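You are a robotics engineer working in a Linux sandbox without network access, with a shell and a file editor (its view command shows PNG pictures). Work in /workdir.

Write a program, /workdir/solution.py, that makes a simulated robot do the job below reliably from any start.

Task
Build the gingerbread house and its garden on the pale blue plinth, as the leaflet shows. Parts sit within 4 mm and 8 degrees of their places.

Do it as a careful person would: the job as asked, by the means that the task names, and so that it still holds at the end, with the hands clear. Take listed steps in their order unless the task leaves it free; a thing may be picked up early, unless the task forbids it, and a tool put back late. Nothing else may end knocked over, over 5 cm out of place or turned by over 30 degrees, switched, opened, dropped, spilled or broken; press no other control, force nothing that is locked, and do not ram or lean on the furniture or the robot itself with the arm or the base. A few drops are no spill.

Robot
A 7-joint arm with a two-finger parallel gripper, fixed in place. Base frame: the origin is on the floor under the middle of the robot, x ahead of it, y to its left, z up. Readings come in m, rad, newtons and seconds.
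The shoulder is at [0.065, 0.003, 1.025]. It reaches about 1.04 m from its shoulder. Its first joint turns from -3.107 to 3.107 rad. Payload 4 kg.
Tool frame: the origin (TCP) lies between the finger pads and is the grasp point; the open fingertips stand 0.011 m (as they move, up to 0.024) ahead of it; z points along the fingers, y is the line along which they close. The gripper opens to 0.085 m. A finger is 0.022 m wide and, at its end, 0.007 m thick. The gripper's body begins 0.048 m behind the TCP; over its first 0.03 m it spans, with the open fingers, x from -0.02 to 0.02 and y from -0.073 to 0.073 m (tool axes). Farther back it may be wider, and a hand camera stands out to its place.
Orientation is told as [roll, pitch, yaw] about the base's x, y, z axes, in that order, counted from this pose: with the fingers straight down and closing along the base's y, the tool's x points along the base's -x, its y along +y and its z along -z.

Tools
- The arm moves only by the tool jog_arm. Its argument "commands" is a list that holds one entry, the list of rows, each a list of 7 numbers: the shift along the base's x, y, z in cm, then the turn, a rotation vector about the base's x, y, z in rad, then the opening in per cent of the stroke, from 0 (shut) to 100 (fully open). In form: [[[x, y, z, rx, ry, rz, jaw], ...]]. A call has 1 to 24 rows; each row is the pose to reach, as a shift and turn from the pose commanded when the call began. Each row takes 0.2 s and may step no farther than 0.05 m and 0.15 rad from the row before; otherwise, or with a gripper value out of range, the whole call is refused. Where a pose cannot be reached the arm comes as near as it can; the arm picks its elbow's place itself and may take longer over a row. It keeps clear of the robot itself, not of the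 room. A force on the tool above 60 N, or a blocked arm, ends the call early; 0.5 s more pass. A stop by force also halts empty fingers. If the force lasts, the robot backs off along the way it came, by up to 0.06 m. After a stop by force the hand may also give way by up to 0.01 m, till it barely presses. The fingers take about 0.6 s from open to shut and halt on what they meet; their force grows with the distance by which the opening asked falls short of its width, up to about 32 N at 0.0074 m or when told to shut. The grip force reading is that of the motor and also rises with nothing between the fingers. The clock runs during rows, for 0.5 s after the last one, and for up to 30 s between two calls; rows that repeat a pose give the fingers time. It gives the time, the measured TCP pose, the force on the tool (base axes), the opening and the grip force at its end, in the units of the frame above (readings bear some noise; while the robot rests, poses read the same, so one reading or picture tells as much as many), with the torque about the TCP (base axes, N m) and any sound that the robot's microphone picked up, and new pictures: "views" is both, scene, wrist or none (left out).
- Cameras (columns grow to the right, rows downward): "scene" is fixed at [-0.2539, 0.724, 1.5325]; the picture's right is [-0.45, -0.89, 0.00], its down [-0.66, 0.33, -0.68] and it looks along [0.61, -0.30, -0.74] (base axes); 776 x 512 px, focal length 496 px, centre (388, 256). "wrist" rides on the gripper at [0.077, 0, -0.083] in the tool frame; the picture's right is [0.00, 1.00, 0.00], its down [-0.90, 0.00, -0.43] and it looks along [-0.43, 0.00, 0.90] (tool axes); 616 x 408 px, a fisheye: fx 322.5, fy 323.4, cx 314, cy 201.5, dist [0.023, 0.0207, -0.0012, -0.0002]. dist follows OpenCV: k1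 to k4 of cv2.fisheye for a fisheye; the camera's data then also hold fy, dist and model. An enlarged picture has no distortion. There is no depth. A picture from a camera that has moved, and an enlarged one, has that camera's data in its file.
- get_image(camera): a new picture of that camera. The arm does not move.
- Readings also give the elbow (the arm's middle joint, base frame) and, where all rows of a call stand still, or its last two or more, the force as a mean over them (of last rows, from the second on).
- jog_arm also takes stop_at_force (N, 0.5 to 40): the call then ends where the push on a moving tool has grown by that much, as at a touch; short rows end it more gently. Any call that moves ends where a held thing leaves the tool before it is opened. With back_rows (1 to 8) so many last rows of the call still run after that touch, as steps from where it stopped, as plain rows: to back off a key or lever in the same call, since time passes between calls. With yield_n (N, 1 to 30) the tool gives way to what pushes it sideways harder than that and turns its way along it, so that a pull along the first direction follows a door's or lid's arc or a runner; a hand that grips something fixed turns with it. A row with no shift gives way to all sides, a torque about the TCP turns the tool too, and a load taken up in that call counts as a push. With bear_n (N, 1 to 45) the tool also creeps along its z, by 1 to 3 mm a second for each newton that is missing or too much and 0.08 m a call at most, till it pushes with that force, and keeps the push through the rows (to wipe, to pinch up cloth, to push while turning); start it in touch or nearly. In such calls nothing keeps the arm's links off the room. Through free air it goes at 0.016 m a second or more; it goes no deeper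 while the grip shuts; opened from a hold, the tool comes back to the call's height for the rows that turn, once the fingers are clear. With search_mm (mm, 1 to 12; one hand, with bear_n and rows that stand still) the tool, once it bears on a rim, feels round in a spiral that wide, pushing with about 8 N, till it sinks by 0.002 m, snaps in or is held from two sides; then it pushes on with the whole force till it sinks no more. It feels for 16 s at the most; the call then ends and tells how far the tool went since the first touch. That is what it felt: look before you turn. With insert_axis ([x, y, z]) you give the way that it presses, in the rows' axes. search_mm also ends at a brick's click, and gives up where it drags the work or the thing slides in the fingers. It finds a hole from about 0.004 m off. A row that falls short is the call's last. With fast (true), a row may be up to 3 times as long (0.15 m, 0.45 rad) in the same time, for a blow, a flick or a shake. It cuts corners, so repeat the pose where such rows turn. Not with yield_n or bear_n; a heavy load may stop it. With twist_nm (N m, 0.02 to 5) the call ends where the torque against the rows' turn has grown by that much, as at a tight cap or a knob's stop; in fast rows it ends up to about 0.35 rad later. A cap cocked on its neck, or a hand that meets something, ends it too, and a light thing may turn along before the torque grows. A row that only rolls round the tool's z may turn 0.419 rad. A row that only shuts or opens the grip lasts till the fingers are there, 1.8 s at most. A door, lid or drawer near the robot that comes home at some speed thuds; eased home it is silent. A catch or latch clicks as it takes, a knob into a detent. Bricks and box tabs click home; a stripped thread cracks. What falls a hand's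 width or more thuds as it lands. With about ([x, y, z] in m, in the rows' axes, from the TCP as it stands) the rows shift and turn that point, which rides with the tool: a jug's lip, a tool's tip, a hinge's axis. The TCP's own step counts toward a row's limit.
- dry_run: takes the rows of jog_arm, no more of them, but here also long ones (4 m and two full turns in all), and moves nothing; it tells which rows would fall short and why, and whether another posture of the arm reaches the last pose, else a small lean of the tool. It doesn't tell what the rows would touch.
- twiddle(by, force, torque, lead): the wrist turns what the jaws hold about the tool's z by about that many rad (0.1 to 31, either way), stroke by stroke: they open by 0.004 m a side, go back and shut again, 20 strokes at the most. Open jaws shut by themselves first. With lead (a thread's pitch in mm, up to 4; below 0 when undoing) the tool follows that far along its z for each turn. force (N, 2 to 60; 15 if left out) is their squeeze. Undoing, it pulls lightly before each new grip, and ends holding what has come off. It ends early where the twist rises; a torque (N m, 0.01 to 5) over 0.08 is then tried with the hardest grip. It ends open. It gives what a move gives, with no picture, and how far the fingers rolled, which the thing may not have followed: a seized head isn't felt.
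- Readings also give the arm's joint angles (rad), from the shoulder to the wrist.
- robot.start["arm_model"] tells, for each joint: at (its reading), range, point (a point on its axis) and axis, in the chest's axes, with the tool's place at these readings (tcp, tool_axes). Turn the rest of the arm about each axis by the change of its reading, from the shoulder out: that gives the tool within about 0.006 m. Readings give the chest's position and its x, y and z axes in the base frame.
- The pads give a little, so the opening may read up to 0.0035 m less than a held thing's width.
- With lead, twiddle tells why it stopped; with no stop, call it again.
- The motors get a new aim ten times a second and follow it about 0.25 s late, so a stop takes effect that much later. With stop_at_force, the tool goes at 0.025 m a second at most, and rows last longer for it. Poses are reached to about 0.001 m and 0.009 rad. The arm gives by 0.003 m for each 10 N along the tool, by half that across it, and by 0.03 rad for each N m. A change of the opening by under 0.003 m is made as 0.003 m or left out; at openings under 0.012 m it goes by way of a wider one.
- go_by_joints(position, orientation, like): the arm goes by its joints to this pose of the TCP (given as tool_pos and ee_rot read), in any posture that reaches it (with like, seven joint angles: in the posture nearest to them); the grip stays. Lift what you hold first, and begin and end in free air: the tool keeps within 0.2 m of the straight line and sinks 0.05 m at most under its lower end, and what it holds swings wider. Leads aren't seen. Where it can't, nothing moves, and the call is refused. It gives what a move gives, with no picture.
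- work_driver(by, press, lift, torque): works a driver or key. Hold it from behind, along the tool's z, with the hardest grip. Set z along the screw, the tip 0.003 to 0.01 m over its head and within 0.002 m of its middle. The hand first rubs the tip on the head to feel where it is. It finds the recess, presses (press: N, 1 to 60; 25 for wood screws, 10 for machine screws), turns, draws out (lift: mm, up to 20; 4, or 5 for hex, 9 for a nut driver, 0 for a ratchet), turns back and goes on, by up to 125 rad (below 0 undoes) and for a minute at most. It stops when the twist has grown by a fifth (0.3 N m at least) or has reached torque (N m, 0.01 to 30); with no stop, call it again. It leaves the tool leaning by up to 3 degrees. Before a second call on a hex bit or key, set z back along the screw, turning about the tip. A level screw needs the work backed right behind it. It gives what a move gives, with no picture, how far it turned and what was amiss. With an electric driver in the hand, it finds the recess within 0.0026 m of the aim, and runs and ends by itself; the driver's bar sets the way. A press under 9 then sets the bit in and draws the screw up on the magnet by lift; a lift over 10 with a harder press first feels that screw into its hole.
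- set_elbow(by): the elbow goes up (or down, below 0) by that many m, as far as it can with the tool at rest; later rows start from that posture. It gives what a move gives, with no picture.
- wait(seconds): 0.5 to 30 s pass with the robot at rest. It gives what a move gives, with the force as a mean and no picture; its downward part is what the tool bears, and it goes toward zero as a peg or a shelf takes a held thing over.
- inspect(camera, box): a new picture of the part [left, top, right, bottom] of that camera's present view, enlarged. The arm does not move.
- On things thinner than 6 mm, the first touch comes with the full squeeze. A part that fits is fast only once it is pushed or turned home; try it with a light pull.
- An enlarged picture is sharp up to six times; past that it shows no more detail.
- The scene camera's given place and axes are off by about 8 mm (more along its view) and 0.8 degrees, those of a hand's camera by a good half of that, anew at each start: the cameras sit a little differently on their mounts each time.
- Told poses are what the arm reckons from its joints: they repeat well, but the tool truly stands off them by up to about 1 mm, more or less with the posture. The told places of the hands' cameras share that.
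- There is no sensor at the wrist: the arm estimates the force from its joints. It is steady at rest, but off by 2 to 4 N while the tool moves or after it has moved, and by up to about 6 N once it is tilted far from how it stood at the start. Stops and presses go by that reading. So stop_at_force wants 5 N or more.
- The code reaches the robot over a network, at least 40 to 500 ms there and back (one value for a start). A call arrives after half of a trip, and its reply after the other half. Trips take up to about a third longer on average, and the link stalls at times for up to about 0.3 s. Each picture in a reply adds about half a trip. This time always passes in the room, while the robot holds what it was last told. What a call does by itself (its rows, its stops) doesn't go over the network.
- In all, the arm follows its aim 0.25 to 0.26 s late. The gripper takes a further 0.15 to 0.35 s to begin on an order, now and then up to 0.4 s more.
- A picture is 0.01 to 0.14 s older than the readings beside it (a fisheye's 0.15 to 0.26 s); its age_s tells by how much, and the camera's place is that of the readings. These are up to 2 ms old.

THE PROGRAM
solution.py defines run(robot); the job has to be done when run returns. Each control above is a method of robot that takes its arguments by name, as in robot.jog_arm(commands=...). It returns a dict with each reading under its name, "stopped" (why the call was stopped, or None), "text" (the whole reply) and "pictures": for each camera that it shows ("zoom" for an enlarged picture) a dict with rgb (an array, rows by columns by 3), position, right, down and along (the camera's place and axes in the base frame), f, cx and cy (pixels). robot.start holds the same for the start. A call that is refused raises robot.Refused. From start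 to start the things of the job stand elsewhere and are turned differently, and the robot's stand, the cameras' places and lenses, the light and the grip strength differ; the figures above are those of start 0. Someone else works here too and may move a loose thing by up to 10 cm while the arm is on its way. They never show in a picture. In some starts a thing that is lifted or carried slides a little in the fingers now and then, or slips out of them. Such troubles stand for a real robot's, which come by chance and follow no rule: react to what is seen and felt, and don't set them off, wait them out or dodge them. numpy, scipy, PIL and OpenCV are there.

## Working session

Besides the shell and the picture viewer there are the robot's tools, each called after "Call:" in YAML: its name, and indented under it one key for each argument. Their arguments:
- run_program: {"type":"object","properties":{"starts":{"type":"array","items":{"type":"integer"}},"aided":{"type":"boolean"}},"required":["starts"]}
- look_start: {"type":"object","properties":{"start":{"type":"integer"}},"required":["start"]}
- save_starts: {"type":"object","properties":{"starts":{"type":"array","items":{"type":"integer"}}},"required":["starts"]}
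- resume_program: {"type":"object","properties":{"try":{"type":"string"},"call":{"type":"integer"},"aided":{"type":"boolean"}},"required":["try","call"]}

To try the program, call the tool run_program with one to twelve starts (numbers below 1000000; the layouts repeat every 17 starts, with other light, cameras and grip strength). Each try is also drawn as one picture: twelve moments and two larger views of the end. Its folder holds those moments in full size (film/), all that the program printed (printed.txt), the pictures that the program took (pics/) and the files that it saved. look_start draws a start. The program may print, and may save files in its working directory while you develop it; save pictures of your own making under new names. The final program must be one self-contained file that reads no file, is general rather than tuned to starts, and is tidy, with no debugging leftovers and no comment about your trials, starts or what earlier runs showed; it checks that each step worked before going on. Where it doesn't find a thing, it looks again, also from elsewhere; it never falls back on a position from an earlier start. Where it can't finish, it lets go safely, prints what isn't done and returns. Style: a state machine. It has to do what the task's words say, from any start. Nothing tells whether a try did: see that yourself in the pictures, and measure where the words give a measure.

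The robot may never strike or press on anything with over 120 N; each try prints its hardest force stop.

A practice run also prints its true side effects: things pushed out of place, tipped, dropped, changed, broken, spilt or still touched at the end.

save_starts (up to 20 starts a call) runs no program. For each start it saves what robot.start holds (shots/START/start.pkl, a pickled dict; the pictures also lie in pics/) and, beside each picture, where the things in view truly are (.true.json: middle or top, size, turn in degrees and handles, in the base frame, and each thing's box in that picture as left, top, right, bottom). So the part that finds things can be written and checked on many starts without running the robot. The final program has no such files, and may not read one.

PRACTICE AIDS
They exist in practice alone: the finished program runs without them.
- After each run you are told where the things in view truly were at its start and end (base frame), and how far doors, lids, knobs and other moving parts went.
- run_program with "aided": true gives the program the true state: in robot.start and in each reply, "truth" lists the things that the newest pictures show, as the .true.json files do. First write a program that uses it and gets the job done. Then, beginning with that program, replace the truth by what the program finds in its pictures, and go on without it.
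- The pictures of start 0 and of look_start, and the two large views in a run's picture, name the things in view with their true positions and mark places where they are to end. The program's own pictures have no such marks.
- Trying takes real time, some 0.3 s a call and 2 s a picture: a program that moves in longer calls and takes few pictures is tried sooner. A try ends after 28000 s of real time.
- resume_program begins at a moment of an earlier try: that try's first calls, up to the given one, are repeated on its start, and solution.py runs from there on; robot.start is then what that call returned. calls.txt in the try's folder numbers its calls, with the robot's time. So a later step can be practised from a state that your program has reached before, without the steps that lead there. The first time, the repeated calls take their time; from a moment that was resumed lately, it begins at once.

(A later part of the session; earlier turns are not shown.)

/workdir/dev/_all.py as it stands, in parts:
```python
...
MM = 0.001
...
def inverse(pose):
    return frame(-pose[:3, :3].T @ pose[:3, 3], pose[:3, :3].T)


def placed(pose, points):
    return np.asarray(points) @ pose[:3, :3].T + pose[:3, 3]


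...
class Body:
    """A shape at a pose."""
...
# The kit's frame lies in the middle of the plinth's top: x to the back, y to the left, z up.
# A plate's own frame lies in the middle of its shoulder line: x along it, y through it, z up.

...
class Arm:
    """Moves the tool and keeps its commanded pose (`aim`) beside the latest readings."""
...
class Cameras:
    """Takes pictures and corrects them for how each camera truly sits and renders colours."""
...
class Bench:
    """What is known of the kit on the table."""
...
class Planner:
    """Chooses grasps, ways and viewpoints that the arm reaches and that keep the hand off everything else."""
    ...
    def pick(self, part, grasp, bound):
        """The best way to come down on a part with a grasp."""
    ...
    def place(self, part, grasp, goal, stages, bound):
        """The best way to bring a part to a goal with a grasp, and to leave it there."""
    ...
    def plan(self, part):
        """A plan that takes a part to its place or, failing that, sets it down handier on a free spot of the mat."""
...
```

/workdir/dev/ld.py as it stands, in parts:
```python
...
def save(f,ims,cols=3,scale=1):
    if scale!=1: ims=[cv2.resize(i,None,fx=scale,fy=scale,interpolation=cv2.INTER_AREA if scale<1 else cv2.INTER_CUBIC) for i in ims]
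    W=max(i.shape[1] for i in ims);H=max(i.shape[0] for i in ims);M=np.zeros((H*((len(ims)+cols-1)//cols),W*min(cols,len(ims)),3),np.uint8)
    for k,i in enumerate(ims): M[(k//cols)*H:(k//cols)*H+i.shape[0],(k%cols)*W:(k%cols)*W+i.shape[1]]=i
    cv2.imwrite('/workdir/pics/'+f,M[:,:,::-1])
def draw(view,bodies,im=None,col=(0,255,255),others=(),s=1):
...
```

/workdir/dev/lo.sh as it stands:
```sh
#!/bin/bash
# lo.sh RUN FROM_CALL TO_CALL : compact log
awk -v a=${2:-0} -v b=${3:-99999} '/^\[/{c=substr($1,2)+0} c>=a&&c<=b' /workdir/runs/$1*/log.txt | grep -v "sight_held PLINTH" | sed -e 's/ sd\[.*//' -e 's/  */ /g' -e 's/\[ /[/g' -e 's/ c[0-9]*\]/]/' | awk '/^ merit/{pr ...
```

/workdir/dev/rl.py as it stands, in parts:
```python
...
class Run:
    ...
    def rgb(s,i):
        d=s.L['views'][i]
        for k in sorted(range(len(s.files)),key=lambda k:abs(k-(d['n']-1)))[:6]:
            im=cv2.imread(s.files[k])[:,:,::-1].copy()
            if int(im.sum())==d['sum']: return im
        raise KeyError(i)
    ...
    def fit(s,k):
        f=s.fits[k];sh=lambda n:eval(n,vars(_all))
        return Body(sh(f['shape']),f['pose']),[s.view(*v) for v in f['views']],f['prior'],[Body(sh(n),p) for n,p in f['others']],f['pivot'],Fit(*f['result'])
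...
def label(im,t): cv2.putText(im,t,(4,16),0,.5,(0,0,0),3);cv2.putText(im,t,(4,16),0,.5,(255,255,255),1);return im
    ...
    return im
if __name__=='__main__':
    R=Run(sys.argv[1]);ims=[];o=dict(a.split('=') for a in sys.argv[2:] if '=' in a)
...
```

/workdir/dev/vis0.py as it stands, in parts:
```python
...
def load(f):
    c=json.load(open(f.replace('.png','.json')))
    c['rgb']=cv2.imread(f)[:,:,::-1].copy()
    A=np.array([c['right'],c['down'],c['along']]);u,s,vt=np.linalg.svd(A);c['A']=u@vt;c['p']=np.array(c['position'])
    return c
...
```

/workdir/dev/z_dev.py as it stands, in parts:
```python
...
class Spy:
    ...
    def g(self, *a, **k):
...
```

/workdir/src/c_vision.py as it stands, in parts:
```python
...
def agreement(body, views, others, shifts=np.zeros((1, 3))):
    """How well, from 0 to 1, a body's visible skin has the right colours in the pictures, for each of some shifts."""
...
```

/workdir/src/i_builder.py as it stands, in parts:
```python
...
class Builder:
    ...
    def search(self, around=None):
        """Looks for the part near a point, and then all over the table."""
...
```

```bash
cd /workdir/dev && cat > lay.py <<'E'
from ld import *
import _all,time
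RUNS={0:'019_start17',1:'019_start18',2:'017_start19',3:'017_start20',4:'017_start21',5:'019_start22',6:'017_start23',7:'019_start24',8:'017_start25',9:'018_start26',10:'019_start27',11:'019_start28',12:'017_start12',13:'018_start30',14:'018_start31',15:'019_start32',16:'019_start33'}
def world(k):
    L=pickle.load(open(f'/workdir/runs/{RUNS[k]}/log.pkl','rb'));S=L['snaps'][0]
    b=Bench(S['kit'])
    for p,(pose,_) in zip(b.parts,S['parts']): p.pose=pose
    class R: start=L['start']
    a=Arm(R);c=Cameras(R,a);return b,a,Planner(a,c,b)
def line(b,p,P):
    kit=b.kit;T=inverse(kit)@P.place.goal@P.grasp.pose;K=inverse(kit)@P.pick.tool;G=inverse(kit)@P.place.goal
    return f"{p.name[:16]:16} {P.cost:.1f} g{P.grasp.cost:.1f} pk{P.pick.cost:.1f} pl{P.place.cost:.1f} z{K[:3,2].round(1)} x{K[:3,0].round(1)} -> z{T[:3,2].round(1)} x{T[:3,0].round(1)} r{len(P.place.route)} {'' if P.final else (G[:3,3]/MM).round()}".replace('  ',' ').replace('  ',' ').replace('-0. ','0 ').replace('0. ','0 ')
def test(b,pl,limit,only=None):
    for p in b.parts:
      if only and only not in p.name: p.pose=b.kit@p.goal;continue
      if p.pose is None: print(p.name,'UNSEEN');p.pose=b.kit@p.goal;continue
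      multi=False
      for n in range(5):
        t=time.time();P=pl.plan(p);t=time.time()-t
        if P is None: K=inverse(b.kit)@p.pose;print('  ',p.name,'NONE',(placed(K,p.shape.middle)/MM).round(),K[2,:3].round(1),f'{t:.0f}s');break
        multi|=not P.final
        if P.cost>limit or multi or t>8: print('  ',line(b,p,P),f'{t:.0f}s')
        p.pose=P.place.goal
        if P.final: break
      p.pose=b.kit@p.goal
if __name__=='__main__':
  o=dict(a.split('=') for a in sys.argv[1:] if '=' in a)
  for k in [int(a) for a in sys.argv[1:] if '=' not in a] or range(17):
    b,a,pl=world(k);print(k,'shoulder',(placed(inverse(b.kit),a.shoulder)/MM).round(),flush=True)
    test(b,pl,float(o.get('c',7)),o.get('p'))
E
(python lay.py 0 1 2 3 4 5 6 7 8 > /tmp/a.txt &  sleep 2; python lay.py 9 10 11 12 13 14 15 16 > /tmp/b.txt; wait); cat /tmp/a.txt /tmp/b.txt
```

```text
0 shoulder [-557.  -62.  282.]
   left wall  7.5 g1.8 pk1.1 pl4.6 z[ 0 0.5 -0.8] x[0 0.8 0.5] -> z[ 0.5 0 -0.8] x[0.8 0 0.5] r3  2s
   orange gumdrop 4.1 g1.4 pk2.2 pl0.6 z[ 0.8 0 -0.6] x[ 0.6 0 0.8] -> z[ 0.5 -0.3 -0.8] x[-0.7 0.4 -0.6] r2 [ 30 -260 -17.] 6s
   orange gumdrop 0.9 g0.2 pk0.0 pl0.7 z[ 0.2 -0.1 -1. ] x[-0.8 0.5 -0.2] -> z[ 0.2 0.1 -1. ] x[-0.8 -0.5 -0.2] r2  4s
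1 shoulder [-557.  -62.  282.]
   left wall  7.5 g1.8 pk1.1 pl4.6 z[ 0 0.5 -0.8] x[0 0.8 0.5] -> z[ 0.5 0 -0.8] x[0.8 0 0.5] r3  2s
   right roof panel NONE [ 108. -376.   -7.] [-0.  0.  1.] 0s
2 shoulder [-558. -111.  282.]
   left wall NONE [100. 360.  19.] [0. 0. 1.] 1s
   orange gumdrop 2.9 g0.5 pk1.7 pl0.6 z[ 0.3 0.2 -0.9] x[0.8 0.4 0.4] -> z[ 0.3 0.2 -0.9] x[0.8 0.5 0.4] r2  9s
3 shoulder [-457.  -11.  281.]
   right wall  4.3 g0.0 pk0.0 pl4.3 z[ 0 0 -1.] x[ 0 1. -0.] -> z[0 0 -1.] x[ 1. 0 0.] r3  11s
   left wall  4.3 g0.0 pk0.0 pl4.3 z[ 0 0 -1.] x[ 0 1. -0.] -> z[0 0 -1.] x[ 1. 0 0.] r3  11s
4 shoulder [-507. -113.  282.]
   door    2.9 g0.4 pk0.0 pl2.5 z[ 0 -0.2 -1. ] x[ 0 1. -0.2] -> z[ 0.2 0 -1. ] x[-1. 0 -0.2] r3  8s
5 shoulder [-439. -122.  282.]
   right wall  4.3 g0.2 pk0.0 pl4.1 z[ 0 0.2 -1. ] x[0 1. 0.2] -> z[ 0.2 0 -1. ] x[ 1. 0 0.2] r3  10s
   left wall  4.3 g0.2 pk0.0 pl4.1 z[ 0 0.2 -1. ] x[0 1. 0.2] -> z[ 0.2 0 -1. ] x[ 1. 0 0.2] r3  9s
   orange gumdrop 2.7 g0.2 pk0.7 pl1.8 z[-0.2 0 -1. ] x[ 0.9 -0.3 -0.2] -> z[ 0.1 0.1 -1. ] x[-0.7 -0.7 -0.2] r2  9s
   purple gumdrop 1.2 g0.0 pk1.1 pl0.1 z[0 0 -1.] x[ 1. 0.2 0 ] -> z[0 0 -1.] x[-0.3 -1. 0 ] r2  8s
6 shoulder [-507.   38.  280.]
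   right wall  4.3 g0.0 pk0.0 pl4.3 z[ 0 0 -1.] x[0 1. 0.] -> z[0 0 -1.] x[ 1. 0 0.] r3  9s
   left wall  4.3 g0.2 pk0.0 pl4.1 z[ 0 0.2 -1. ] x[0 1. 0.2] -> z[ 0.2 0 -1. ] x[ 1. 0 0.2] r3  10s
   ridge roll NONE [ 199. -299.  -16.] [0. 0. 1.] 0s
   chimney NONE [-162. -448.  -10.] [-0.  1.  0.] 0s
7 shoulder [-557. -113.  283.]
   left wall NONE [100. 360.  19.] [0. 0. 1.] 1s
   left roof panel NONE [ 125. -324.   -7.] [-0.  0.  1.] 0s
8 shoulder [-557. -113.  283.]
   left wall NONE [100. 360.  19.] [ 0. -0.  1.] 1s
9 shoulder [-457.   35.  282.]
   right wall  4.3 g0.0 pk0.0 pl4.3 z[0 0 -1.] x[0 -1. 0.] -> z[0 0 -1.] x[ 1. 0 0.] r3  10s
   left wall  4.3 g0.0 pk0.0 pl4.3 z[0 0 -1.] x[0 -1. 0.] -> z[0 0 -1.] x[ 1. 0 0.] r3  10s
10 shoulder [-507.  -13.  282.]
   right wall  4.3 g0.0 pk0.0 pl4.3 z[0 0 -1.] x[0 -1. -0.] -> z[0 0 -1.] x[ 1. 0 0.] r3  12s
   left wall  4.3 g0.2 pk0.0 pl4.1 z[ 0 0.2 -1. ] x[0 1. 0.2] -> z[ 0.2 0 -1. ] x[ 1. 0 0.2] r3  13s
11 shoulder [-507.   40.  280.]
   right wall  4.3 g0.0 pk0.0 pl4.3 z[0 0 -1.] x[0 -1. -0.] -> z[ 0 0 -1.] x[ 1. 0 -0.] r3  10s
   left wall  4.3 g0.2 pk0.0 pl4.1 z[ 0 0.2 -1. ] x[0 1. 0.2] -> z[ 0.2 0 -1. ] x[1. 0 0.2] r3  11s
   door    2.9 g0.4 pk0.0 pl2.6 z[0 0.2 -1. ] x[0 -1. -0.2] -> z[ 0.2 0 -1. ] x[-1. 0 -0.2] r3  9s
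12 shoulder [-440. -121.  283.]
   right wall  4.3 g0.2 pk0.0 pl4.1 z[ 0 0.2 -1. ] x[0 1. 0.2] -> z[ 0.2 0 -1. ] x[ 1. 0 0.2] r3  10s
   left wall  4.3 g0.2 pk0.0 pl4.1 z[ 0 0.2 -1. ] x[0 1. 0.2] -> z[ 0.2 0 -1. ] x[1. 0 0.2] r3  9s
13 shoulder [-557.  -61.  283.]
   left wall  7.5 g1.8 pk1.1 pl4.6 z[ 0 0.5 -0.8] x[0 0.8 0.5] -> z[ 0.5 0 -0.8] x[ 0.8 0 0.5] r3  2s
14 shoulder [-440. -120.  282.]
   right wall  4.3 g0.2 pk0.0 pl4.1 z[ 0 0.2 -1. ] x[0 1. 0.2] -> z[ 0.2 0 -1. ] x[ 1. 0 0.2] r3  10s
   left wall  4.3 g0.2 pk0.0 pl4.1 z[ 0 0.2 -1. ] x[0 1. 0.2] -> z[ 0.2 0 -1. ] x[ 1. 0 0.2] r3  9s
15 shoulder [-458.  -13.  283.]
   right wall  4.3 g0.0 pk0.0 pl4.3 z[0 0 -1.] x[0 -1. -0.] -> z[ 0 0 -1.] x[ 1. 0 -0.] r3  9s
   left wall  4.3 g0.0 pk0.0 pl4.3 z[0 0 -1.] x[0 -1. -0.] -> z[ 0 0 -1.] x[ 1. 0 -0.] r3  11s
16 shoulder [-507. -111.  281.]
   ridge roll  7.5 g1.4 pk2.5 pl3.7 z[0 0.2 -1. ] x[ 0 -1. -0.2] -> z[ 0.2 0 -1. ] x[-1. 0 -0.2] r2  1s
```

```bash
cd /workdir && for r in 015_start0 017_start12 017_start21 017_start19; do echo == $r; grep -n -B7 -A5 -E "\] lost" runs/$r/log.txt | grep -v "sight_held PLINTH" | sed -e 's/ sd\[.*//' -e 's/  */ /g' -e 's/^[0-9]*[-:]//' | cut -c1-150 | head -28; done
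```

```text
== 015_start0
 merit 0.86
 fit93 sight_part CHIMNEY q0.85 L169 d[-0.2 -0.1 -0.2][-0.1 -0.1 0. ]
 merit 0.85
[378 t510 c43] grip w35.7 g0.1 F[-0. 2. -1.] plan 0.8 g0.7 pk0.0 z[ 0. 0.2 -1. ] x[0.2 1. 0.2] -> z[ 0. 0. -1.] x[-0. 1. -0.] r2 True
[380 t514 c43] carry w22.8 g5.3 F[-0. 1. -2.] 
 STOPPED jog_arm stopped in row 8: the held thing left the tool; the commanded pose is now the measured one time_s: 515.5 tool_pos: [0.6525, 0.0834, 0
[381 t516 c43] recover w20.4 g0.0 F[ 1. 0. -3.] 
[382 t517 c43] lost w20.4 g0.0 F[ 0. 0. -3.] 
[384 t520 c43] search chimney w35.7 g0.1 F[ 0. 1. -2.] 
[398 t540 c45] examine chimney w35.7 g0.1 F[ 0. 1. -2.] 
 fit94 examine CHIMNEY q0.56 L441 d[-0. 2.4 0.4][ 1.7 0. -0.6]
 merit 0.54
[407 t557 c46] reach chimney w35.7 g0.0 F[ 0. 0. -2.] 
== 017_start12
 fit72 sight_part PANEL q0.87 L418 d[ 0.5 -0. -0.6][1.6 0.3 0.1]
 merit 0.65
 fit73 sight_part PANEL q0.87 L361 d[-0. -0.1 -0. ][-0. -0. 0.]
 merit 0.64
[289 t485 c53] grip w31.1 g0.1 F[ 1. -1. 1.] plan 0.0 g0.0 pk0.0 z[-0. -0. -1.] x[ 0.3 0.9 -0. ] -> z[-0. 0.6 -0.8] x[ 0.7 -0.6 -0.4] r2 True
 STOPPED jog_arm stopped in row 6: the held thing left the tool; the commanded pose is now the measured one time_s: 489.6 tool_pos: [0.5017, -0.2645, 
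[291 t490 c53] recover w16.0 g0.0 F[ 0. -1. -2.] 
[292 t491 c53] lost w16.0 g0.2 F[-1. -1. -2.] 
[294 t495 c53] search right roof panel w31.1 g0.2 F[ 0. -0. -2.] 
[308 t520 c55] examine right roof panel w31.1 g0.2 F[ 1. -2. 2.] 
 fit74 examine PANEL q0.86 L959 d[0.1 0.2 0.4][-1.6 0.4 0.1]
 merit 0.68
[318 t540 c55] reach right roof panel w31.1 g0.0 F[ 0. -1. -0.] 
== 017_start21
 merit 0.63
 fit58 sight_part PANEL q0.89 L376 d[ 0.2 -0.1 0.1][-0.1 0. -0. ]
 merit 0.65
[237 t325 c45] grip w30.8 g0.1 F[-0. -1. 0.] plan 0.3 g0.0 pk0.0 z[-0. -0. -1.] x[ 0. 1. -0.] -> z[ 0. -0.6 -0.8] x[ 0. 0.8 -0.6] r2 True
[239 t329 c45] carry w18.0 g3.7 F[-1. -0. -2.] 
 STOPPED jog_arm stopped in row 7: the held thing left the tool; the commanded pose is now the measured one time_s: 331.2 tool_pos: [0.571, 0.3216, 0.
[240 t331 c45] recover w15.6 g0.0 F[ 0. -1. -1.] 
[241 t332 c45] lost w15.6 g0.0 F[ 0. -2. -2.] 
[243 t336 c45] search left roof panel w30.8 g0.1 F[ 1. -1. -1.] 
[257 t356 c47] examine left roof panel w30.8 g0.0 F[-1. -1. 1.] 
 fit59 examine PANEL q0.79 L952 d[-0.2 0.3 2.2][-0.4 -0.2 -0. ]
 merit 0.64
[266 t372 c48] reach left roof panel w30.8 g0.0 F[ 1. -0. -1.] 
== 017_start19
[402 t564 c49] align w17.9 g4.2 F[ 0. -1. 1.] off[ 0.1 -0.7 9.1][-4.6 1.3 0. ] done=False
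 fit110 sight_held PANEL q0.76 L601 d[ 0.4 -0.6 -1.2][-3.7 1.1 0.3]
 merit 0.58
[407 t569 c49] align w17.5 g2.7 F[-0. 0. -0.] off[ 0.1 -1.2 9.3][-3.9 1.2 -0. ] done=False
 STOPPED jog_arm stopped in row 1: the held thing left the tool; the commanded pose is now the measured one time_s: 569.6 tool_pos: [0.3654, 0.5224, 0
[408 t570 c49] recover w16.0 g0.1 F[-0. -0. 0.] 
[409 t571 c49] lost w16.0 g0.0 F[-1. -1. -1.] 
[411 t574 c49] search left roof panel w30.8 g0.1 F[-0. -1. -1.] 
[427 t604 c51] examine left roof panel w30.8 g0.1 F[-0. -1. 0.] 
 fit111 examine PANEL q0.83 L672 d[ 0.3 -0.1 1.4][0.1 0.3 0. ]
 merit 0.67
[437 t623 c51] reach left roof panel w30.8 g0.0 F[-0. -1. -0.] 
-
 merit 0.40
[706 t1021 c64] align w16.8 g2.7 F[ 2. -0. 1.] off[-0.7 0.4 32.7][-8.8 7.7 -2. ] done=False
 fit168 sight_held PANEL q0.61 L532 d[-0.8 -1. -3.7][-8.6 6.7 -1.2]
 merit 0.42
 STOPPED jog_arm stopped in row 4: the held thing left the tool; the commanded pose is now the measured one time_s: 1025.2 tool_pos: [0.4334, 0.4379, 
[711 t1025 c64] recover w26.0 g0.0 F[ 1. 0. -2.] 
[712 t1027 c64] lost w15.6 g0.0 F[ 1. 2. -3.] 
[714 t1030 c64] search right roof panel w30.8 g0.1 F[ 1. 2. -3.] 
[762 t1118 c70] examine right roof panel w30.8 g0.1 F[ 1. -0. 0.] 
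 fit169 examine PANEL q0.82 L682 d[ 0.6 -0.4 1.3][-1.9 -1.3 -0. ]
 merit 0.65
[772 t1140 c70] reach right roof panel w30.8 g0.0 F[ 0. -0. -1.] 
```

```bash
cd /workdir && bash dev/lo.sh 017_start19 360 470 150; cd dev; python rl.py 017_start19 104 106 108 110 s=400 c=4
```

```text
[361 t506] reach left roof panel w16.0 g0.1 F[-0. -1. -1.] 
 fit97 sight_part PANEL q0.87 L466 d[-0.3 0.7 -1.1][0.2 0.1 -0. ] m0.72
 fit98 sight_part PANEL q0.88 L375 d[-0.4 0.4 -0.1][0.2 -0.1 -0. ] m0.68
[370 t523] grip w30.8 g0.0 F[1. -1. 2.] plan 1.4 g0.0 pk0.0 z[0. -0. -1.] x[-0.2 -1. 0. ] -> z[0. -0.6 -0.8] x[0. 0.8 -0.6] r2 True
[372 t528] carry w17.9 g3.9 F[0. -1. -1.] 
[376 t541] approach w17.9 g3.7 F[1. -2. 1.] 
 fit100 sight_held PANEL q0.70 L636 d[-0.1 0.1 1.4][-3.4 -0.1 -0. ] m0.52
[382 t547] align w17.9 g3.9 F[0. -1. 1.] off[-0.3 -0.5 35.9][-3.3 -0.1 -0.3] done=False
 fit102 sight_held PANEL q0.67 L605 d[0. -1.3 0.2][-7.2 0.8 -0.5] m0.50
[387 t551] align w17.9 g3.7 F[0. -2. 1.] off[-0.5 -1.8 10.7][-7.5 0.7 -0.7] done=False
 fit104 sight_held PANEL q0.74 L585 d[0.4 -0.6 -0.8][-5.2 0.9 -0.1] m0.55
[392 t556] align w17.9 g4.1 F[0. -0. 1.] off[0.1 -0.6 9.4][-5.3 1. -0.2] done=False
 fit106 sight_held PANEL q0.75 L591 d[-0.4 -0.7 -1.2][-5.7 0.8 0.2] m0.59
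[397 t560] align w17.9 g3.8 F[-1. -1. 2.] off[-0.4 -0.5 9. ][-5.8 0.8 0.2] done=False
 fit108 sight_held PANEL q0.75 L603 d[-0.8 -0.2 -1. ][-4.6 1.1 0.1] m0.59
[402 t564] align w17.9 g4.2 F[0. -1. 1.] off[0.1 -0.7 9.1][-4.6 1.3 0. ] done=False
 fit110 sight_held PANEL q0.76 L601 d[0.4 -0.6 -1.2][-3.7 1.1 0.3] m0.58
[407 t569] align w17.5 g2.7 F[-0. 0. -0.] off[0.1 -1.2 9.3][-3.9 1.2 -0. ] done=False
 STOPPED jog_arm stopped in row 1: the held thing left the tool; the commanded pose is now the measured one time_s: 569.6 tool_pos: [0.3654, 0.5224, 0
[408 t570] recover w16.0 g0.1 F[-0. -0. 0.] 
[409 t571] lost w16.0 g0.0 F[-1. -1. -1.] 
[411 t574] search left roof panel w30.8 g0.1 F[-0. -1. -1.] 
[427 t604] examine left roof panel w30.8 g0.1 F[-0. -1. 0.] 
 fit111 examine PANEL q0.83 L672 d[0.3 -0.1 1.4][0.1 0.3 0. ] m0.67
[437 t623] reach left roof panel w30.8 g0.0 F[-0. -1. -0.] 
 fit112 sight_part PANEL q0.85 L423 d[0.3 -0.2 -0.3][0.3 -0.2 0.1] m0.67
 fit113 sight_part PANEL q0.84 L259 d[-0.1 0.1 0.1][-0.3 0.1 -0. ] m0.60
[444 t633] grip w30.8 g0.0 F[0. -1. 1.] plan 1.4 g0.0 pk0.0 z[0. 0. -1.] x[0.8 0.6 0. ] -> z[0. -0.6 -0.8] x[0. 0.8 -0.6] r2 True
[446 t638] carry w17.9 g3.6 F[-0. -2. -1.] 
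[448 t643] approach w17.9 g3.6 F[-0. -1. -0.] 
 fit115 sight_held PANEL q0.68 L625 d[0.7 -1.3 1.7][-3.2 0.1 -0.2] m0.49
[454 t649] align w17.9 g3.3 F[-0. -1. 1.] off[0. -1.8 35.9][-3.2 -0.1 -0.2] done=False
 fit117 sight_held PANEL q0.70 L588 d[-0.1 -1.3 -0.4][-6.7 0.8 -0.8] m0.53
[459 t654] align w17.9 g4.2 F[-1. -1. 1.] off[0.1 -0.8 10. ][-6.9 0.8 -0.9] done=False
 fit119 sight_held PANEL q0.72 L580 d[-0.2 -0.6 -0.4][-4.4 1.5 -0.5] m0.54
[463 t655] insert w17.9 g4.0 F[-1. -1. 0.] off[-0.7 -0.1 9.6][-4.5 1.6 -0.5] done=False
 SHORT [0.002 0.002 -0.008 -0.007 0.001 -0.001] [1.15 0.97 -0.16 1.02 0.49 1.32 0.99] [1.22 0.96 0. 1.03 0.35 1.29 1.06]
 SHORT [0.001 0.001 -0.007 0.001 0.004 0.003] [1.15 0.97 -0.16 1.01 0.47 1.32 1. ] [1.22 0.96 0. 1.02 0.35 1.29 1.06]
[466 t663] recover w18.5 g3.7 F[-6. 5. 19.] 
 SHORT [-0.001 -0.003 0.014 0.01 -0.002 -0.004] [1.14 0.96 -0.16 1.02 0.47 1.33 1.01] [1.21 0.95 0. 1.03 0.35 1.3 1.08]
[468 t667] carry w18.5 g4.0 F[0. -2. -2.] 
[470 t670] approach w18.5 g3.7 F[1. -2. -1.] 
 fit121 sight_held PANEL q0.73 L608 d[-1.2 0.3 -1.1][-4.3 1.5 4.8] m0.55
```

View /workdir/pics/m.png

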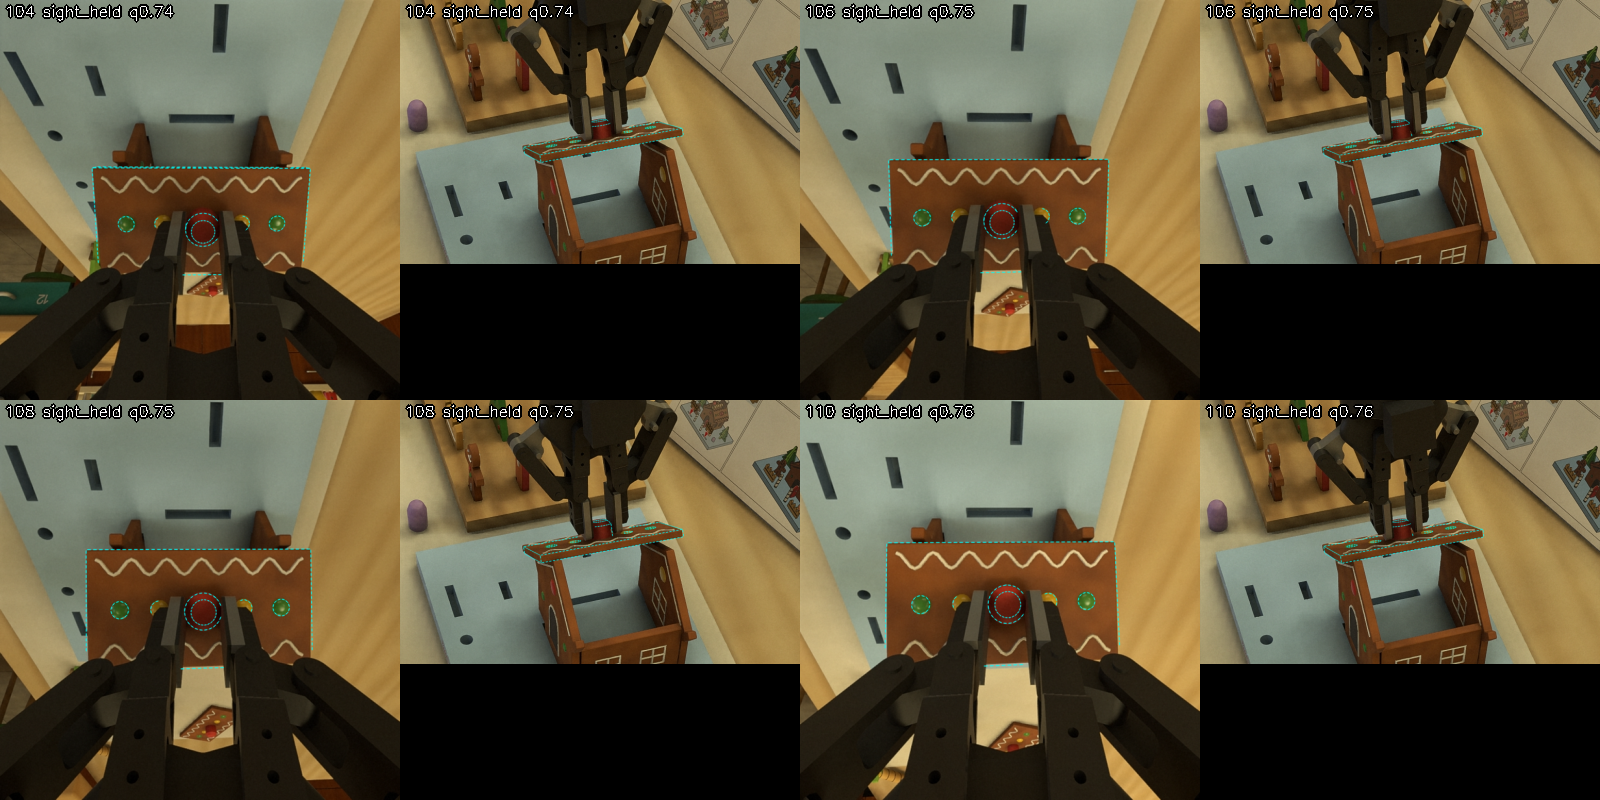

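```bash
cd /workdir && cat > dev/t20.py <<'E'
import re,glob,sys,collections
D=collections.defaultdict(list)
for pat in sys.argv[2:]:
  for f in sorted(glob.glob(f'/workdir/runs/{pat}*/log.txt')):
    cur=None
    for l in open(f):
        l=re.sub(r' +',' ',l).replace('[ ','[')
        if '] grip' in l: m=re.search(r'plan \S+ g(\S+) .*-> z(\[.*?\]) x(\[.*?\])',l);pl=m and f"gc{m.group(1)} z{m.group(2)}x{m.group(3)}".replace('-0. ','0 ').replace('0. ','0 ')
        if '] carry' in l: cur=[f.split('start')[1].split('/')[0]+' '+str(pl)+' g'+re.search(r' g([\d.]+)',l).group(1)];new=True
        m=re.search(r'sight_held (\w+) q([\d.]+) L\d+ d\[(.*?)\]\[(.*?)\]',l)
        if m and m.group(1)!='PLINTH' and cur:
            d=[float(x) for x in (m.group(3)+' '+m.group(4)).split()]
            if new: D[m.group(1)].append(cur);new=False
            cur.append(f"{max(d[:3],key=abs):.1f}/{max(d[3:5],key=abs):.1f}")
for k,v in D.items():
    if re.search(sys.argv[1],k):
        print(k)
        for c in v: print('  ',*c[:7])
E
python dev/t20.py 'PANEL|WALL|ROLL|CHIM' 015 017_start12 017_start2
```

```text
WALL
   0 gc0.9 z[0.4 0 -0.9]x[0.9 0 0.4] g2.7 1.1/-0.7 -0.2/0.1 -0.7/0.4 -0.4/0.2
   0 gc1.8 z[0.5 0 -0.8]x[0.8 0 0.5] g3.4 1.1/0.2 -0.7/-0.3 0.6/0.4 0.3/0.3
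   12 gc0.2 z[0.2 0 -1. ]x[1. 0 0.2] g4.8 0.9/-0.5 -0.1/0.3 -0.3/0.2 0.6/0.1
   12 gc0.2 z[0.2 0 -1. ]x[1. 0 0.2] g4.7 0.5/0.7 -0.5/0.1 -0.4/0.1 0.4/0.1
   12 gc0.2 z[0.2 0 -1. ]x[1. 0 0.2] g4.5 1.4/0.7 -0.5/-0.2 -0.5/0.0 0.2/0.2
   12 gc0.2 z[0.2 0 -1. ]x[1. 0 0.2] g5.0 0.8/-0.8 0.5/0.2 -0.7/-0.4 0.5/-0.5
   20 gc0.0 z[0 0 -1.]x[1. 0 0.] g3.8 1.0/0.2 -0.3/-0.2 -0.2/0.3 0.7/-0.3
   20 gc0.0 z[0 0 -1.]x[1. 0 0.] g4.0 -0.9/0.3 -0.4/-0.1 -1.4/0.8 0.1/0.7
   21 gc0.9 z[0.4 0 -0.9]x[0.9 0 0.4] g2.3 -2.1/0.5 1.3/-0.2 0.2/0.5 0.5/0.1
   21 gc0.9 z[0.4 0 -0.9]x[0.9 0 0.4] g2.0 1.4/-0.9 0.2/0.0 -0.6/-0.5 -0.6/0.4
   23 gc0.0 z[0 0 -1.]x[1. 0 0.] g3.5 -1.2/0.2 0.9/0.2 -0.2/-0.4 0.4/0.6
   23 gc0.2 z[0.2 0 -1. ]x[1. 0 0.2] g3.6 -0.7/-0.5 -0.5/0.3 -0.6/0.2 0.3/-0.1
   25 gc0.9 z[0.4 0 -0.9]x[0.9 0 0.4] g2.8 1.1/1.1 -0.6/-0.8 -0.7/0.3 0.4/0.1
PANEL
   0 gc0.0 z[0 -0.6 -0.8]x[0 0.8 -0.6] g4.9 -0.3/-0.9 1.6/3.2 -0.2/-0.5 -0.3/-0.2
   0 gc0.0 z[0 0.6 -0.8]x[0.7 -0.6 -0.4] g6.3 0.3/-1.2 0.3/-0.7 -0.3/-0.2
   12 gc0.0 z[0 -0.6 -0.8]x[0.7 0.6 -0.4] g6.1 0.9/0.2 -0.2/0.6 -0.7/-0.2
   12 gc0.0 z[0 0.6 -0.8]x[0 0.8 0.6] g9.4 0.7/1.5 0.4/-1.0 0.4/0.5
   12 gc0.0 z[0 -0.6 -0.8]x[0 0.8 -0.6] g6.5 1.5/2.5 -0.6/-1.0 -0.2/0.2
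   12 gc0.0 z[0 0.6 -0.8]x[0.7 0.6 0.4] g9.6 0.5/1.4 0.6/-1.4 -0.3/0.3
   20 gc0.0 z[0 -0.6 -0.8]x[-1. 0 -0.] g4.7 1.0/0.4 0.8/-0.5 -1.4/0.2
   20 gc0.0 z[0 0.6 -0.8]x[0 0.8 0.6] g7.6 0.6/0.3 0.3/-0.1 -0.3/0.7
   21 gc0.0 z[0 -0.6 -0.8]x[0 0.8 -0.6] g4.1 0.4/0.2 -0.2/-0.1 0.4/-0.2
   21 gc0.0 z[0 0.6 -0.8]x[0.7 0.6 0.4] g4.8 0.7/0.3 0.3/-0.1 -0.4/0.4
   23 gc0.0 z[0 -0.6 -0.8]x[0.7 0.6 -0.4] g5.0 -1.1/0.4 0.5/-0.4 0.3/-0.3
   23 gc0.0 z[0 0.6 -0.8]x[0 0.8 0.6] g3.4 0.6/-0.2 0.4/0.2 -0.5/0.7
   25 gc0.0 z[0 -0.6 -0.8]x[0.7 0.6 -0.4] g4.9 0.6/1.2 -0.5/-0.4 0.3/0.3
   25 gc0.0 z[0 0.6 -0.8]x[0.7 0.6 0.4] g7.6 0.8/-0.2 -0.3/0.0 -0.5/0.4
ROLL
   0 gc0.0 z[0 0 -1.]x[1. 0 -0.] g3.6 0.5/-0.5 0.7/-0.1 -0.5/0.3
   12 gc0.0 z[0 0 -1.]x[1. 0 -0.] g4.1 -1.4/0.6 -0.3/0.3 -0.5/0.2
   12 gc0.0 z[0 0 -1.]x[1. 0 0.] g3.9 -1.5/-0.5 -0.6/0.2 0.8/0.2
   20 gc0.0 z[0 0 -1.]x[1. 0 0.] g3.1 0.8/-1.3 -2.1/-0.2 0.2/-1.0
   21 gc0.0 z[0 0 -1.]x[1. 0 0.] g3.0 -0.8/-0.5 -0.2/0.5 0.3/-1.0
   25 gc0.8 z[0 0 -1.]x[1. 0 -0.] g3.7 -1.6/-1.2 0.1/-0.3 -0.1/-0.1
CHIMNEY
   12 gc0.3 z[0 0 -1.]x[1. 0 -0.] g6.4 0.4/0.3 0.4/-0.1 -0.3/-0.2
   12 gc0.3 z[0 0 -1.]x[1. 0 0.] g5.3 0.6/0.1 -0.7/-0.2 0.3/0.2
   20 gc0.3 z[0 0 -1.]x[1. 0 0.] g5.2 0.7/-0.6 0.8/0.4 0.4/0.3
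   21 gc0.9 z[0 -0.3 -1. ]x[0 1. -0.3] g4.0 -5.5/5.1 -0.2/0.1 -0.4/0.1
   25 gc0.3 z[0 0 -1.]x[1. 0 -0.] g4.3 0.8/-0.5 -0.3/0.2 0.3/0.3
```

```bash
cd /workdir && for r in 002 003 004 005; do echo $r $(ls runs/${r}_start12/pics/*.png | wc -l); done; python - <<'E'
import glob,cv2,numpy as np
fs=[f for r in ('002','003') for f in sorted(glob.glob(f'/workdir/runs/{r}_start12/pics/*.png'))][:48]
ims=[]
for f in fs:
    im=cv2.resize(cv2.imread(f),(160,110));cv2.putText(im,f[14:17]+'/'+f.split('/')[-1][:3],(2,12),0,.4,(255,255,255),1);ims.append(im)
while len(ims)%8: ims.append(ims[0]*0)
cv2.imwrite('pics/m.png',np.vstack([np.hstack(ims[i:i+8]) for i in range(0,len(ims),8)]))
E
```

```text
002 2
003 13
004 7
005 17
```

View /workdir/pics/m.png

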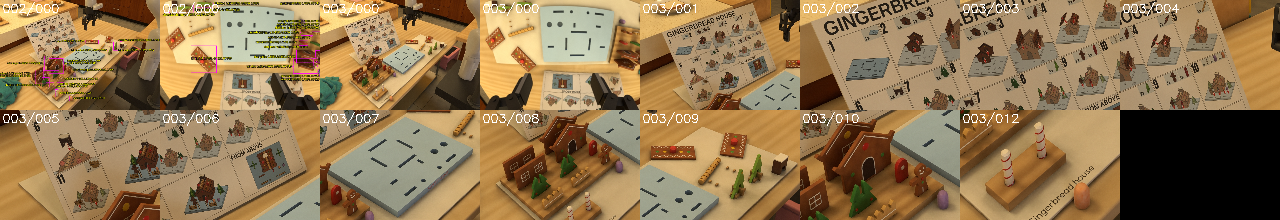

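```bash
cd /workdir && python - <<'E'
import glob,cv2,numpy as np
fs=[f for r in ('004','005') for f in sorted(glob.glob(f'/workdir/runs/{r}_start12/pics/*.png'))][:48]
ims=[]
for f in fs:
    im=cv2.resize(cv2.imread(f),(160,110));cv2.putText(im,f[14:17]+'/'+f.split('/')[-1][:3],(2,12),0,.4,(255,255,255),1);ims.append(im)
while len(ims)%8: ims.append(ims[0]*0)
cv2.imwrite('pics/m.png',np.vstack([np.hstack(ims[i:i+8]) for i in range(0,len(ims),8)]))
E
```

```text
(no output)
```

View /workdir/pics/m.png

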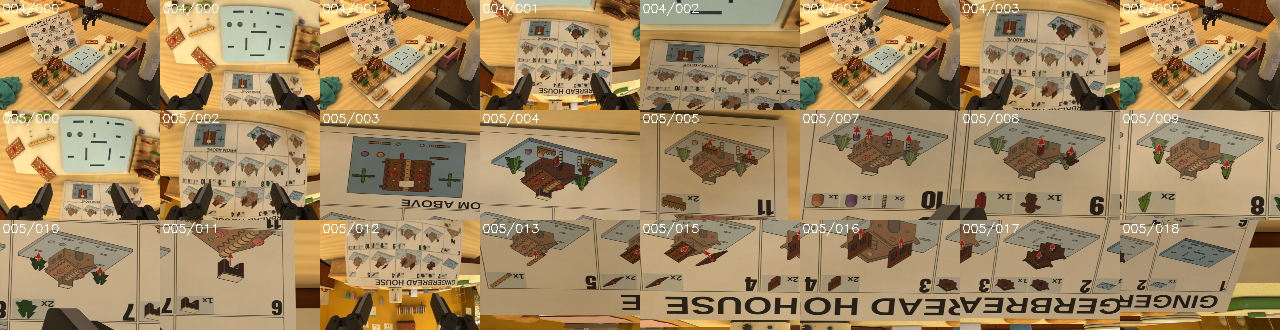

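```bash
cd /workdir && python - <<'E'
import glob,cv2,numpy as np
f=glob.glob('runs/005_start12/pics/003_*.png')[0];im=cv2.imread(f);print(im.shape)
g=im.astype(float);m=((g[...,0]>0.85*g[...,2])).astype(np.uint8)
m=cv2.morphologyEx(m,cv2.MORPH_OPEN,np.ones((5,5),np.uint8))
c=max(cv2.findContours(m,0,1)[0],key=cv2.contourArea);h=cv2.convexHull(c);q=cv2.approxPolyDP(h,15,True)[:,0].astype(np.float32);print(q)
P=c[:,0].astype(float);L=[]
for i in range(4):
    a,b=q[i],q[(i+1)%4];d=(b-a)/np.linalg.norm(b-a);n=np.array([-d[1],d[0]]);s=(P-a)@d;k=(abs((P-a)@n)<4)&(s>15)&(s<np.linalg.norm(b-a)-15)
    vx,vy,x,y=cv2.fitLine(P[k].astype(np.float32),cv2.DIST_HUBER,0,.01,.01)[:,0];L.append(np.cross([x,y,1],[x+vx,y+vy,1]))
Q=np.array([np.cross(L[i-1],L[i]) for i in range(4)]);Q=(Q[:,:2]/Q[:,2:]).astype(np.float32)
o=np.argsort(np.arctan2(*(Q-Q.mean(0)).T[::-1]));Q=Q[o]  # TL,TR,BR,BL in the picture (upside down)
s=5;D=np.float32([[278.5,208.5],[1.5,208.5],[1.5,1.5],[278.5,1.5]])
D=np.float32([[279.4,209.4],[.6,209.4],[.6,.6],[279.4,.6]])*s+25
out=cv2.warpPerspective(im,cv2.getPerspectiveTransform(Q,D),(280*s+50,210*s+50),flags=cv2.INTER_CUBIC)
out=np.clip(out*1.6,0,255).astype(np.uint8)
def px(X,Y): return (int((140-Y)*s+25),int((105-X)*s+25))
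for X in (89,73,62,51,30,-29): cv2.line(out,px(X,70),px(X,22),(0,255,255),1);cv2.putText(out,str(X),px(X,82),0,.6,(0,255,255),2)
for X,Y in ((-86,30),(-86,-30),(-42,-70),(-42,-108),(40,106),(40,-106),(-40,-18),(-40,75)): cv2.drawMarker(out,px(X,Y),(0,255,255),cv2.MARKER_CROSS,12)
cv2.imwrite('pics/m.png',out)
E
```

```text
(616, 616, 3)
[[131. 150.]
 [560. 186.]
 [544. 489.]
 [106. 462.]]
```

View /workdir/pics/m.png

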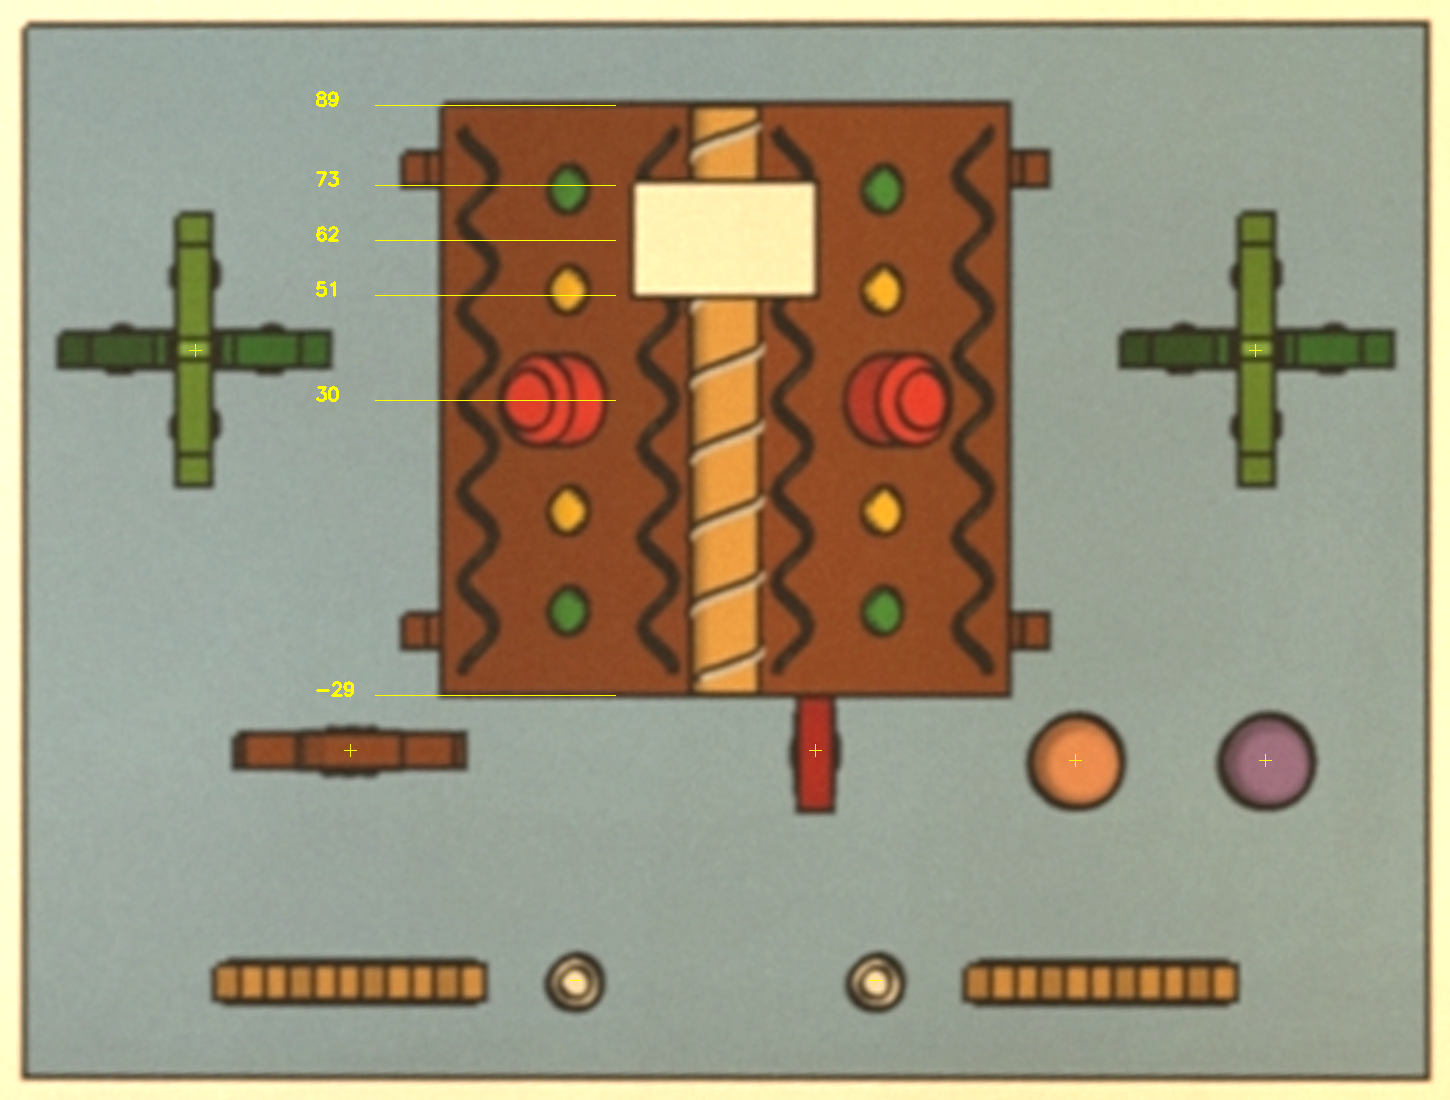

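```bash
cd /workdir/dev && cat > t21.py <<'E'
from rl import *
D=collections.defaultdict(list)
for name in sys.argv[1:]:
    R=Run(name)
    for k,f in enumerate(R.fits):
        if f['shape']=='PLINTH': continue
        b,V,prior,O,pv,r=R.fit(k)
        a=agreement(Body(b.shape,r.pose),V,O)[0]
        D[f['shape'],f['who']].append((r.quality*a,r.quality,a,f'{name[-2:]}:{k}'))
S=sorted({k[0] for k in D})
for s in S:
    print(f'{s[:9]:9}',' | '.join(f"{w[-4:]} med{np.median([x[0] for x in D[s,w]]):.2f} "+' '.join(f'{x[0]:.2f}(q{x[1]:.2f} {x[3]})' for x in sorted(D[s,w])[:1]) for w in ('examine','sight_part','sight_held','check') if D[s,w]))
E
python t21.py 017_start20 017_start12 017_start25 017_start21 017_start23; grep -c "\] withdraw" ../runs/017*/log.txt
```

```text
CANDY     part med0.47 0.32(q0.45 21:210) | held med0.17 0.02(q0.33 21:221) | heck med0.42 0.38(q0.54 21:222)
CHIMNEY   mine med0.65 0.60(q0.61 21:89) | part med0.71 0.52(q0.63 20:87) | held med0.67 0.51(q0.60 21:97) | heck med0.70 0.65(q0.73 20:95)
DARK_TREE part med0.70 0.60(q0.78 23:91) | held med0.60 0.53(q0.75 12:113) | heck med0.69 0.65(q0.78 12:125)
DOOR      mine med0.33 0.25(q0.42 12:154) | part med0.40 0.34(q0.47 12:153) | held med0.50 0.27(q0.55 20:149) | heck med0.62 0.59(q0.76 20:154)
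DOOR_GABL part med0.87 0.75(q0.89 20:13) | held med0.72 0.69(q0.85 25:20) | heck med0.75 0.75(q0.84 12:21)
FENCE     mine med0.28 0.28(q0.50 12:254) | part med0.54 0.40(q0.56 20:232) | held med0.23 0.13(q0.47 25:228) | heck med0.29 0.23(q0.44 12:253)
FIGURE    part med0.76 0.64(q0.75 25:145) | held med0.55 0.46(q0.72 20:160) | heck med0.60 0.59(q0.71 12:165)
LIGHT_TRE part med0.81 0.77(q0.84 25:121) | held med0.68 0.50(q0.75 12:150) | heck med0.70 0.60(q0.75 20:143)
ORANGE_GU mine med0.56 0.45(q0.46 12:181) | part med0.56 0.25(q0.33 21:163) | held med0.17 0.11(q0.28 20:176) | heck med0.47 0.45(q0.56 20:178)
PANEL     mine med0.67 0.64(q0.82 23:65) | part med0.67 0.57(q0.80 25:47) | held med0.55 0.40(q0.56 23:63) | heck med0.56 0.47(q0.60 23:64)
PURPLE_GU mine med0.60 0.46(q0.49 12:193) | part med0.59 0.27(q0.42 20:196) | held med0.25 0.19(q0.38 21:205) | heck med0.61 0.55(q0.65 21:207)
ROLL      mine med0.57 0.54(q0.63 21:79) | part med0.53 0.41(q0.54 21:81) | held med0.34 0.28(q0.44 20:80) | heck med0.69 0.64(q0.76 12:93)
WALL      mine med0.74 0.74(q0.78 25:44) | part med0.86 0.76(q0.78 23:45) | held med0.56 0.31(q0.63 12:48) | heck med0.63 0.57(q0.77 20:44)
WINDOW_GA part med0.89 0.64(q0.74 25:23) | held med0.73 0.70(q0.81 21:32) | heck med0.78 0.76(q0.87 23:32)
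../runs/017_start12/log.txt:1
../runs/017_start19/log.txt:10
../runs/017_start20/log.txt:0
../runs/017_start21/log.txt:0
../runs/017_start23/log.txt:0
../runs/017_start25/log.txt:0
```

```bash
cd /workdir/dev && python - <<'E'
from rl import *
ims=[]
for name,ks in (('017_start21',(214,221)),('017_start20',(176,)),('017_start25',(228,)),('017_start12',(200,))):
    R=Run(name)
    for k in ks:
        while R.fits[k]['shape']=='PLINTH' or R.fits[k]['who']!='sight_held': k+=1
        b,V,prior,O,pv,r=R.fit(k)
        for v in V:
            im=draw(v,[Body(b.shape,r.pose)],v.rgb.copy(),(0,255,255),O);a=agreement(Body(b.shape,r.pose),[v],O)[0]
            im=cv2.resize(im,None,fx=320/max(im.shape),fy=320/max(im.shape),interpolation=cv2.INTER_AREA);ims.append(label(im,f'{name[-2:]}:{k} q{r.quality:.2f} a{a:.2f}'))
save('m.png',ims[::2]+ims[1::2],5)
E
```

```text
(no output)
```

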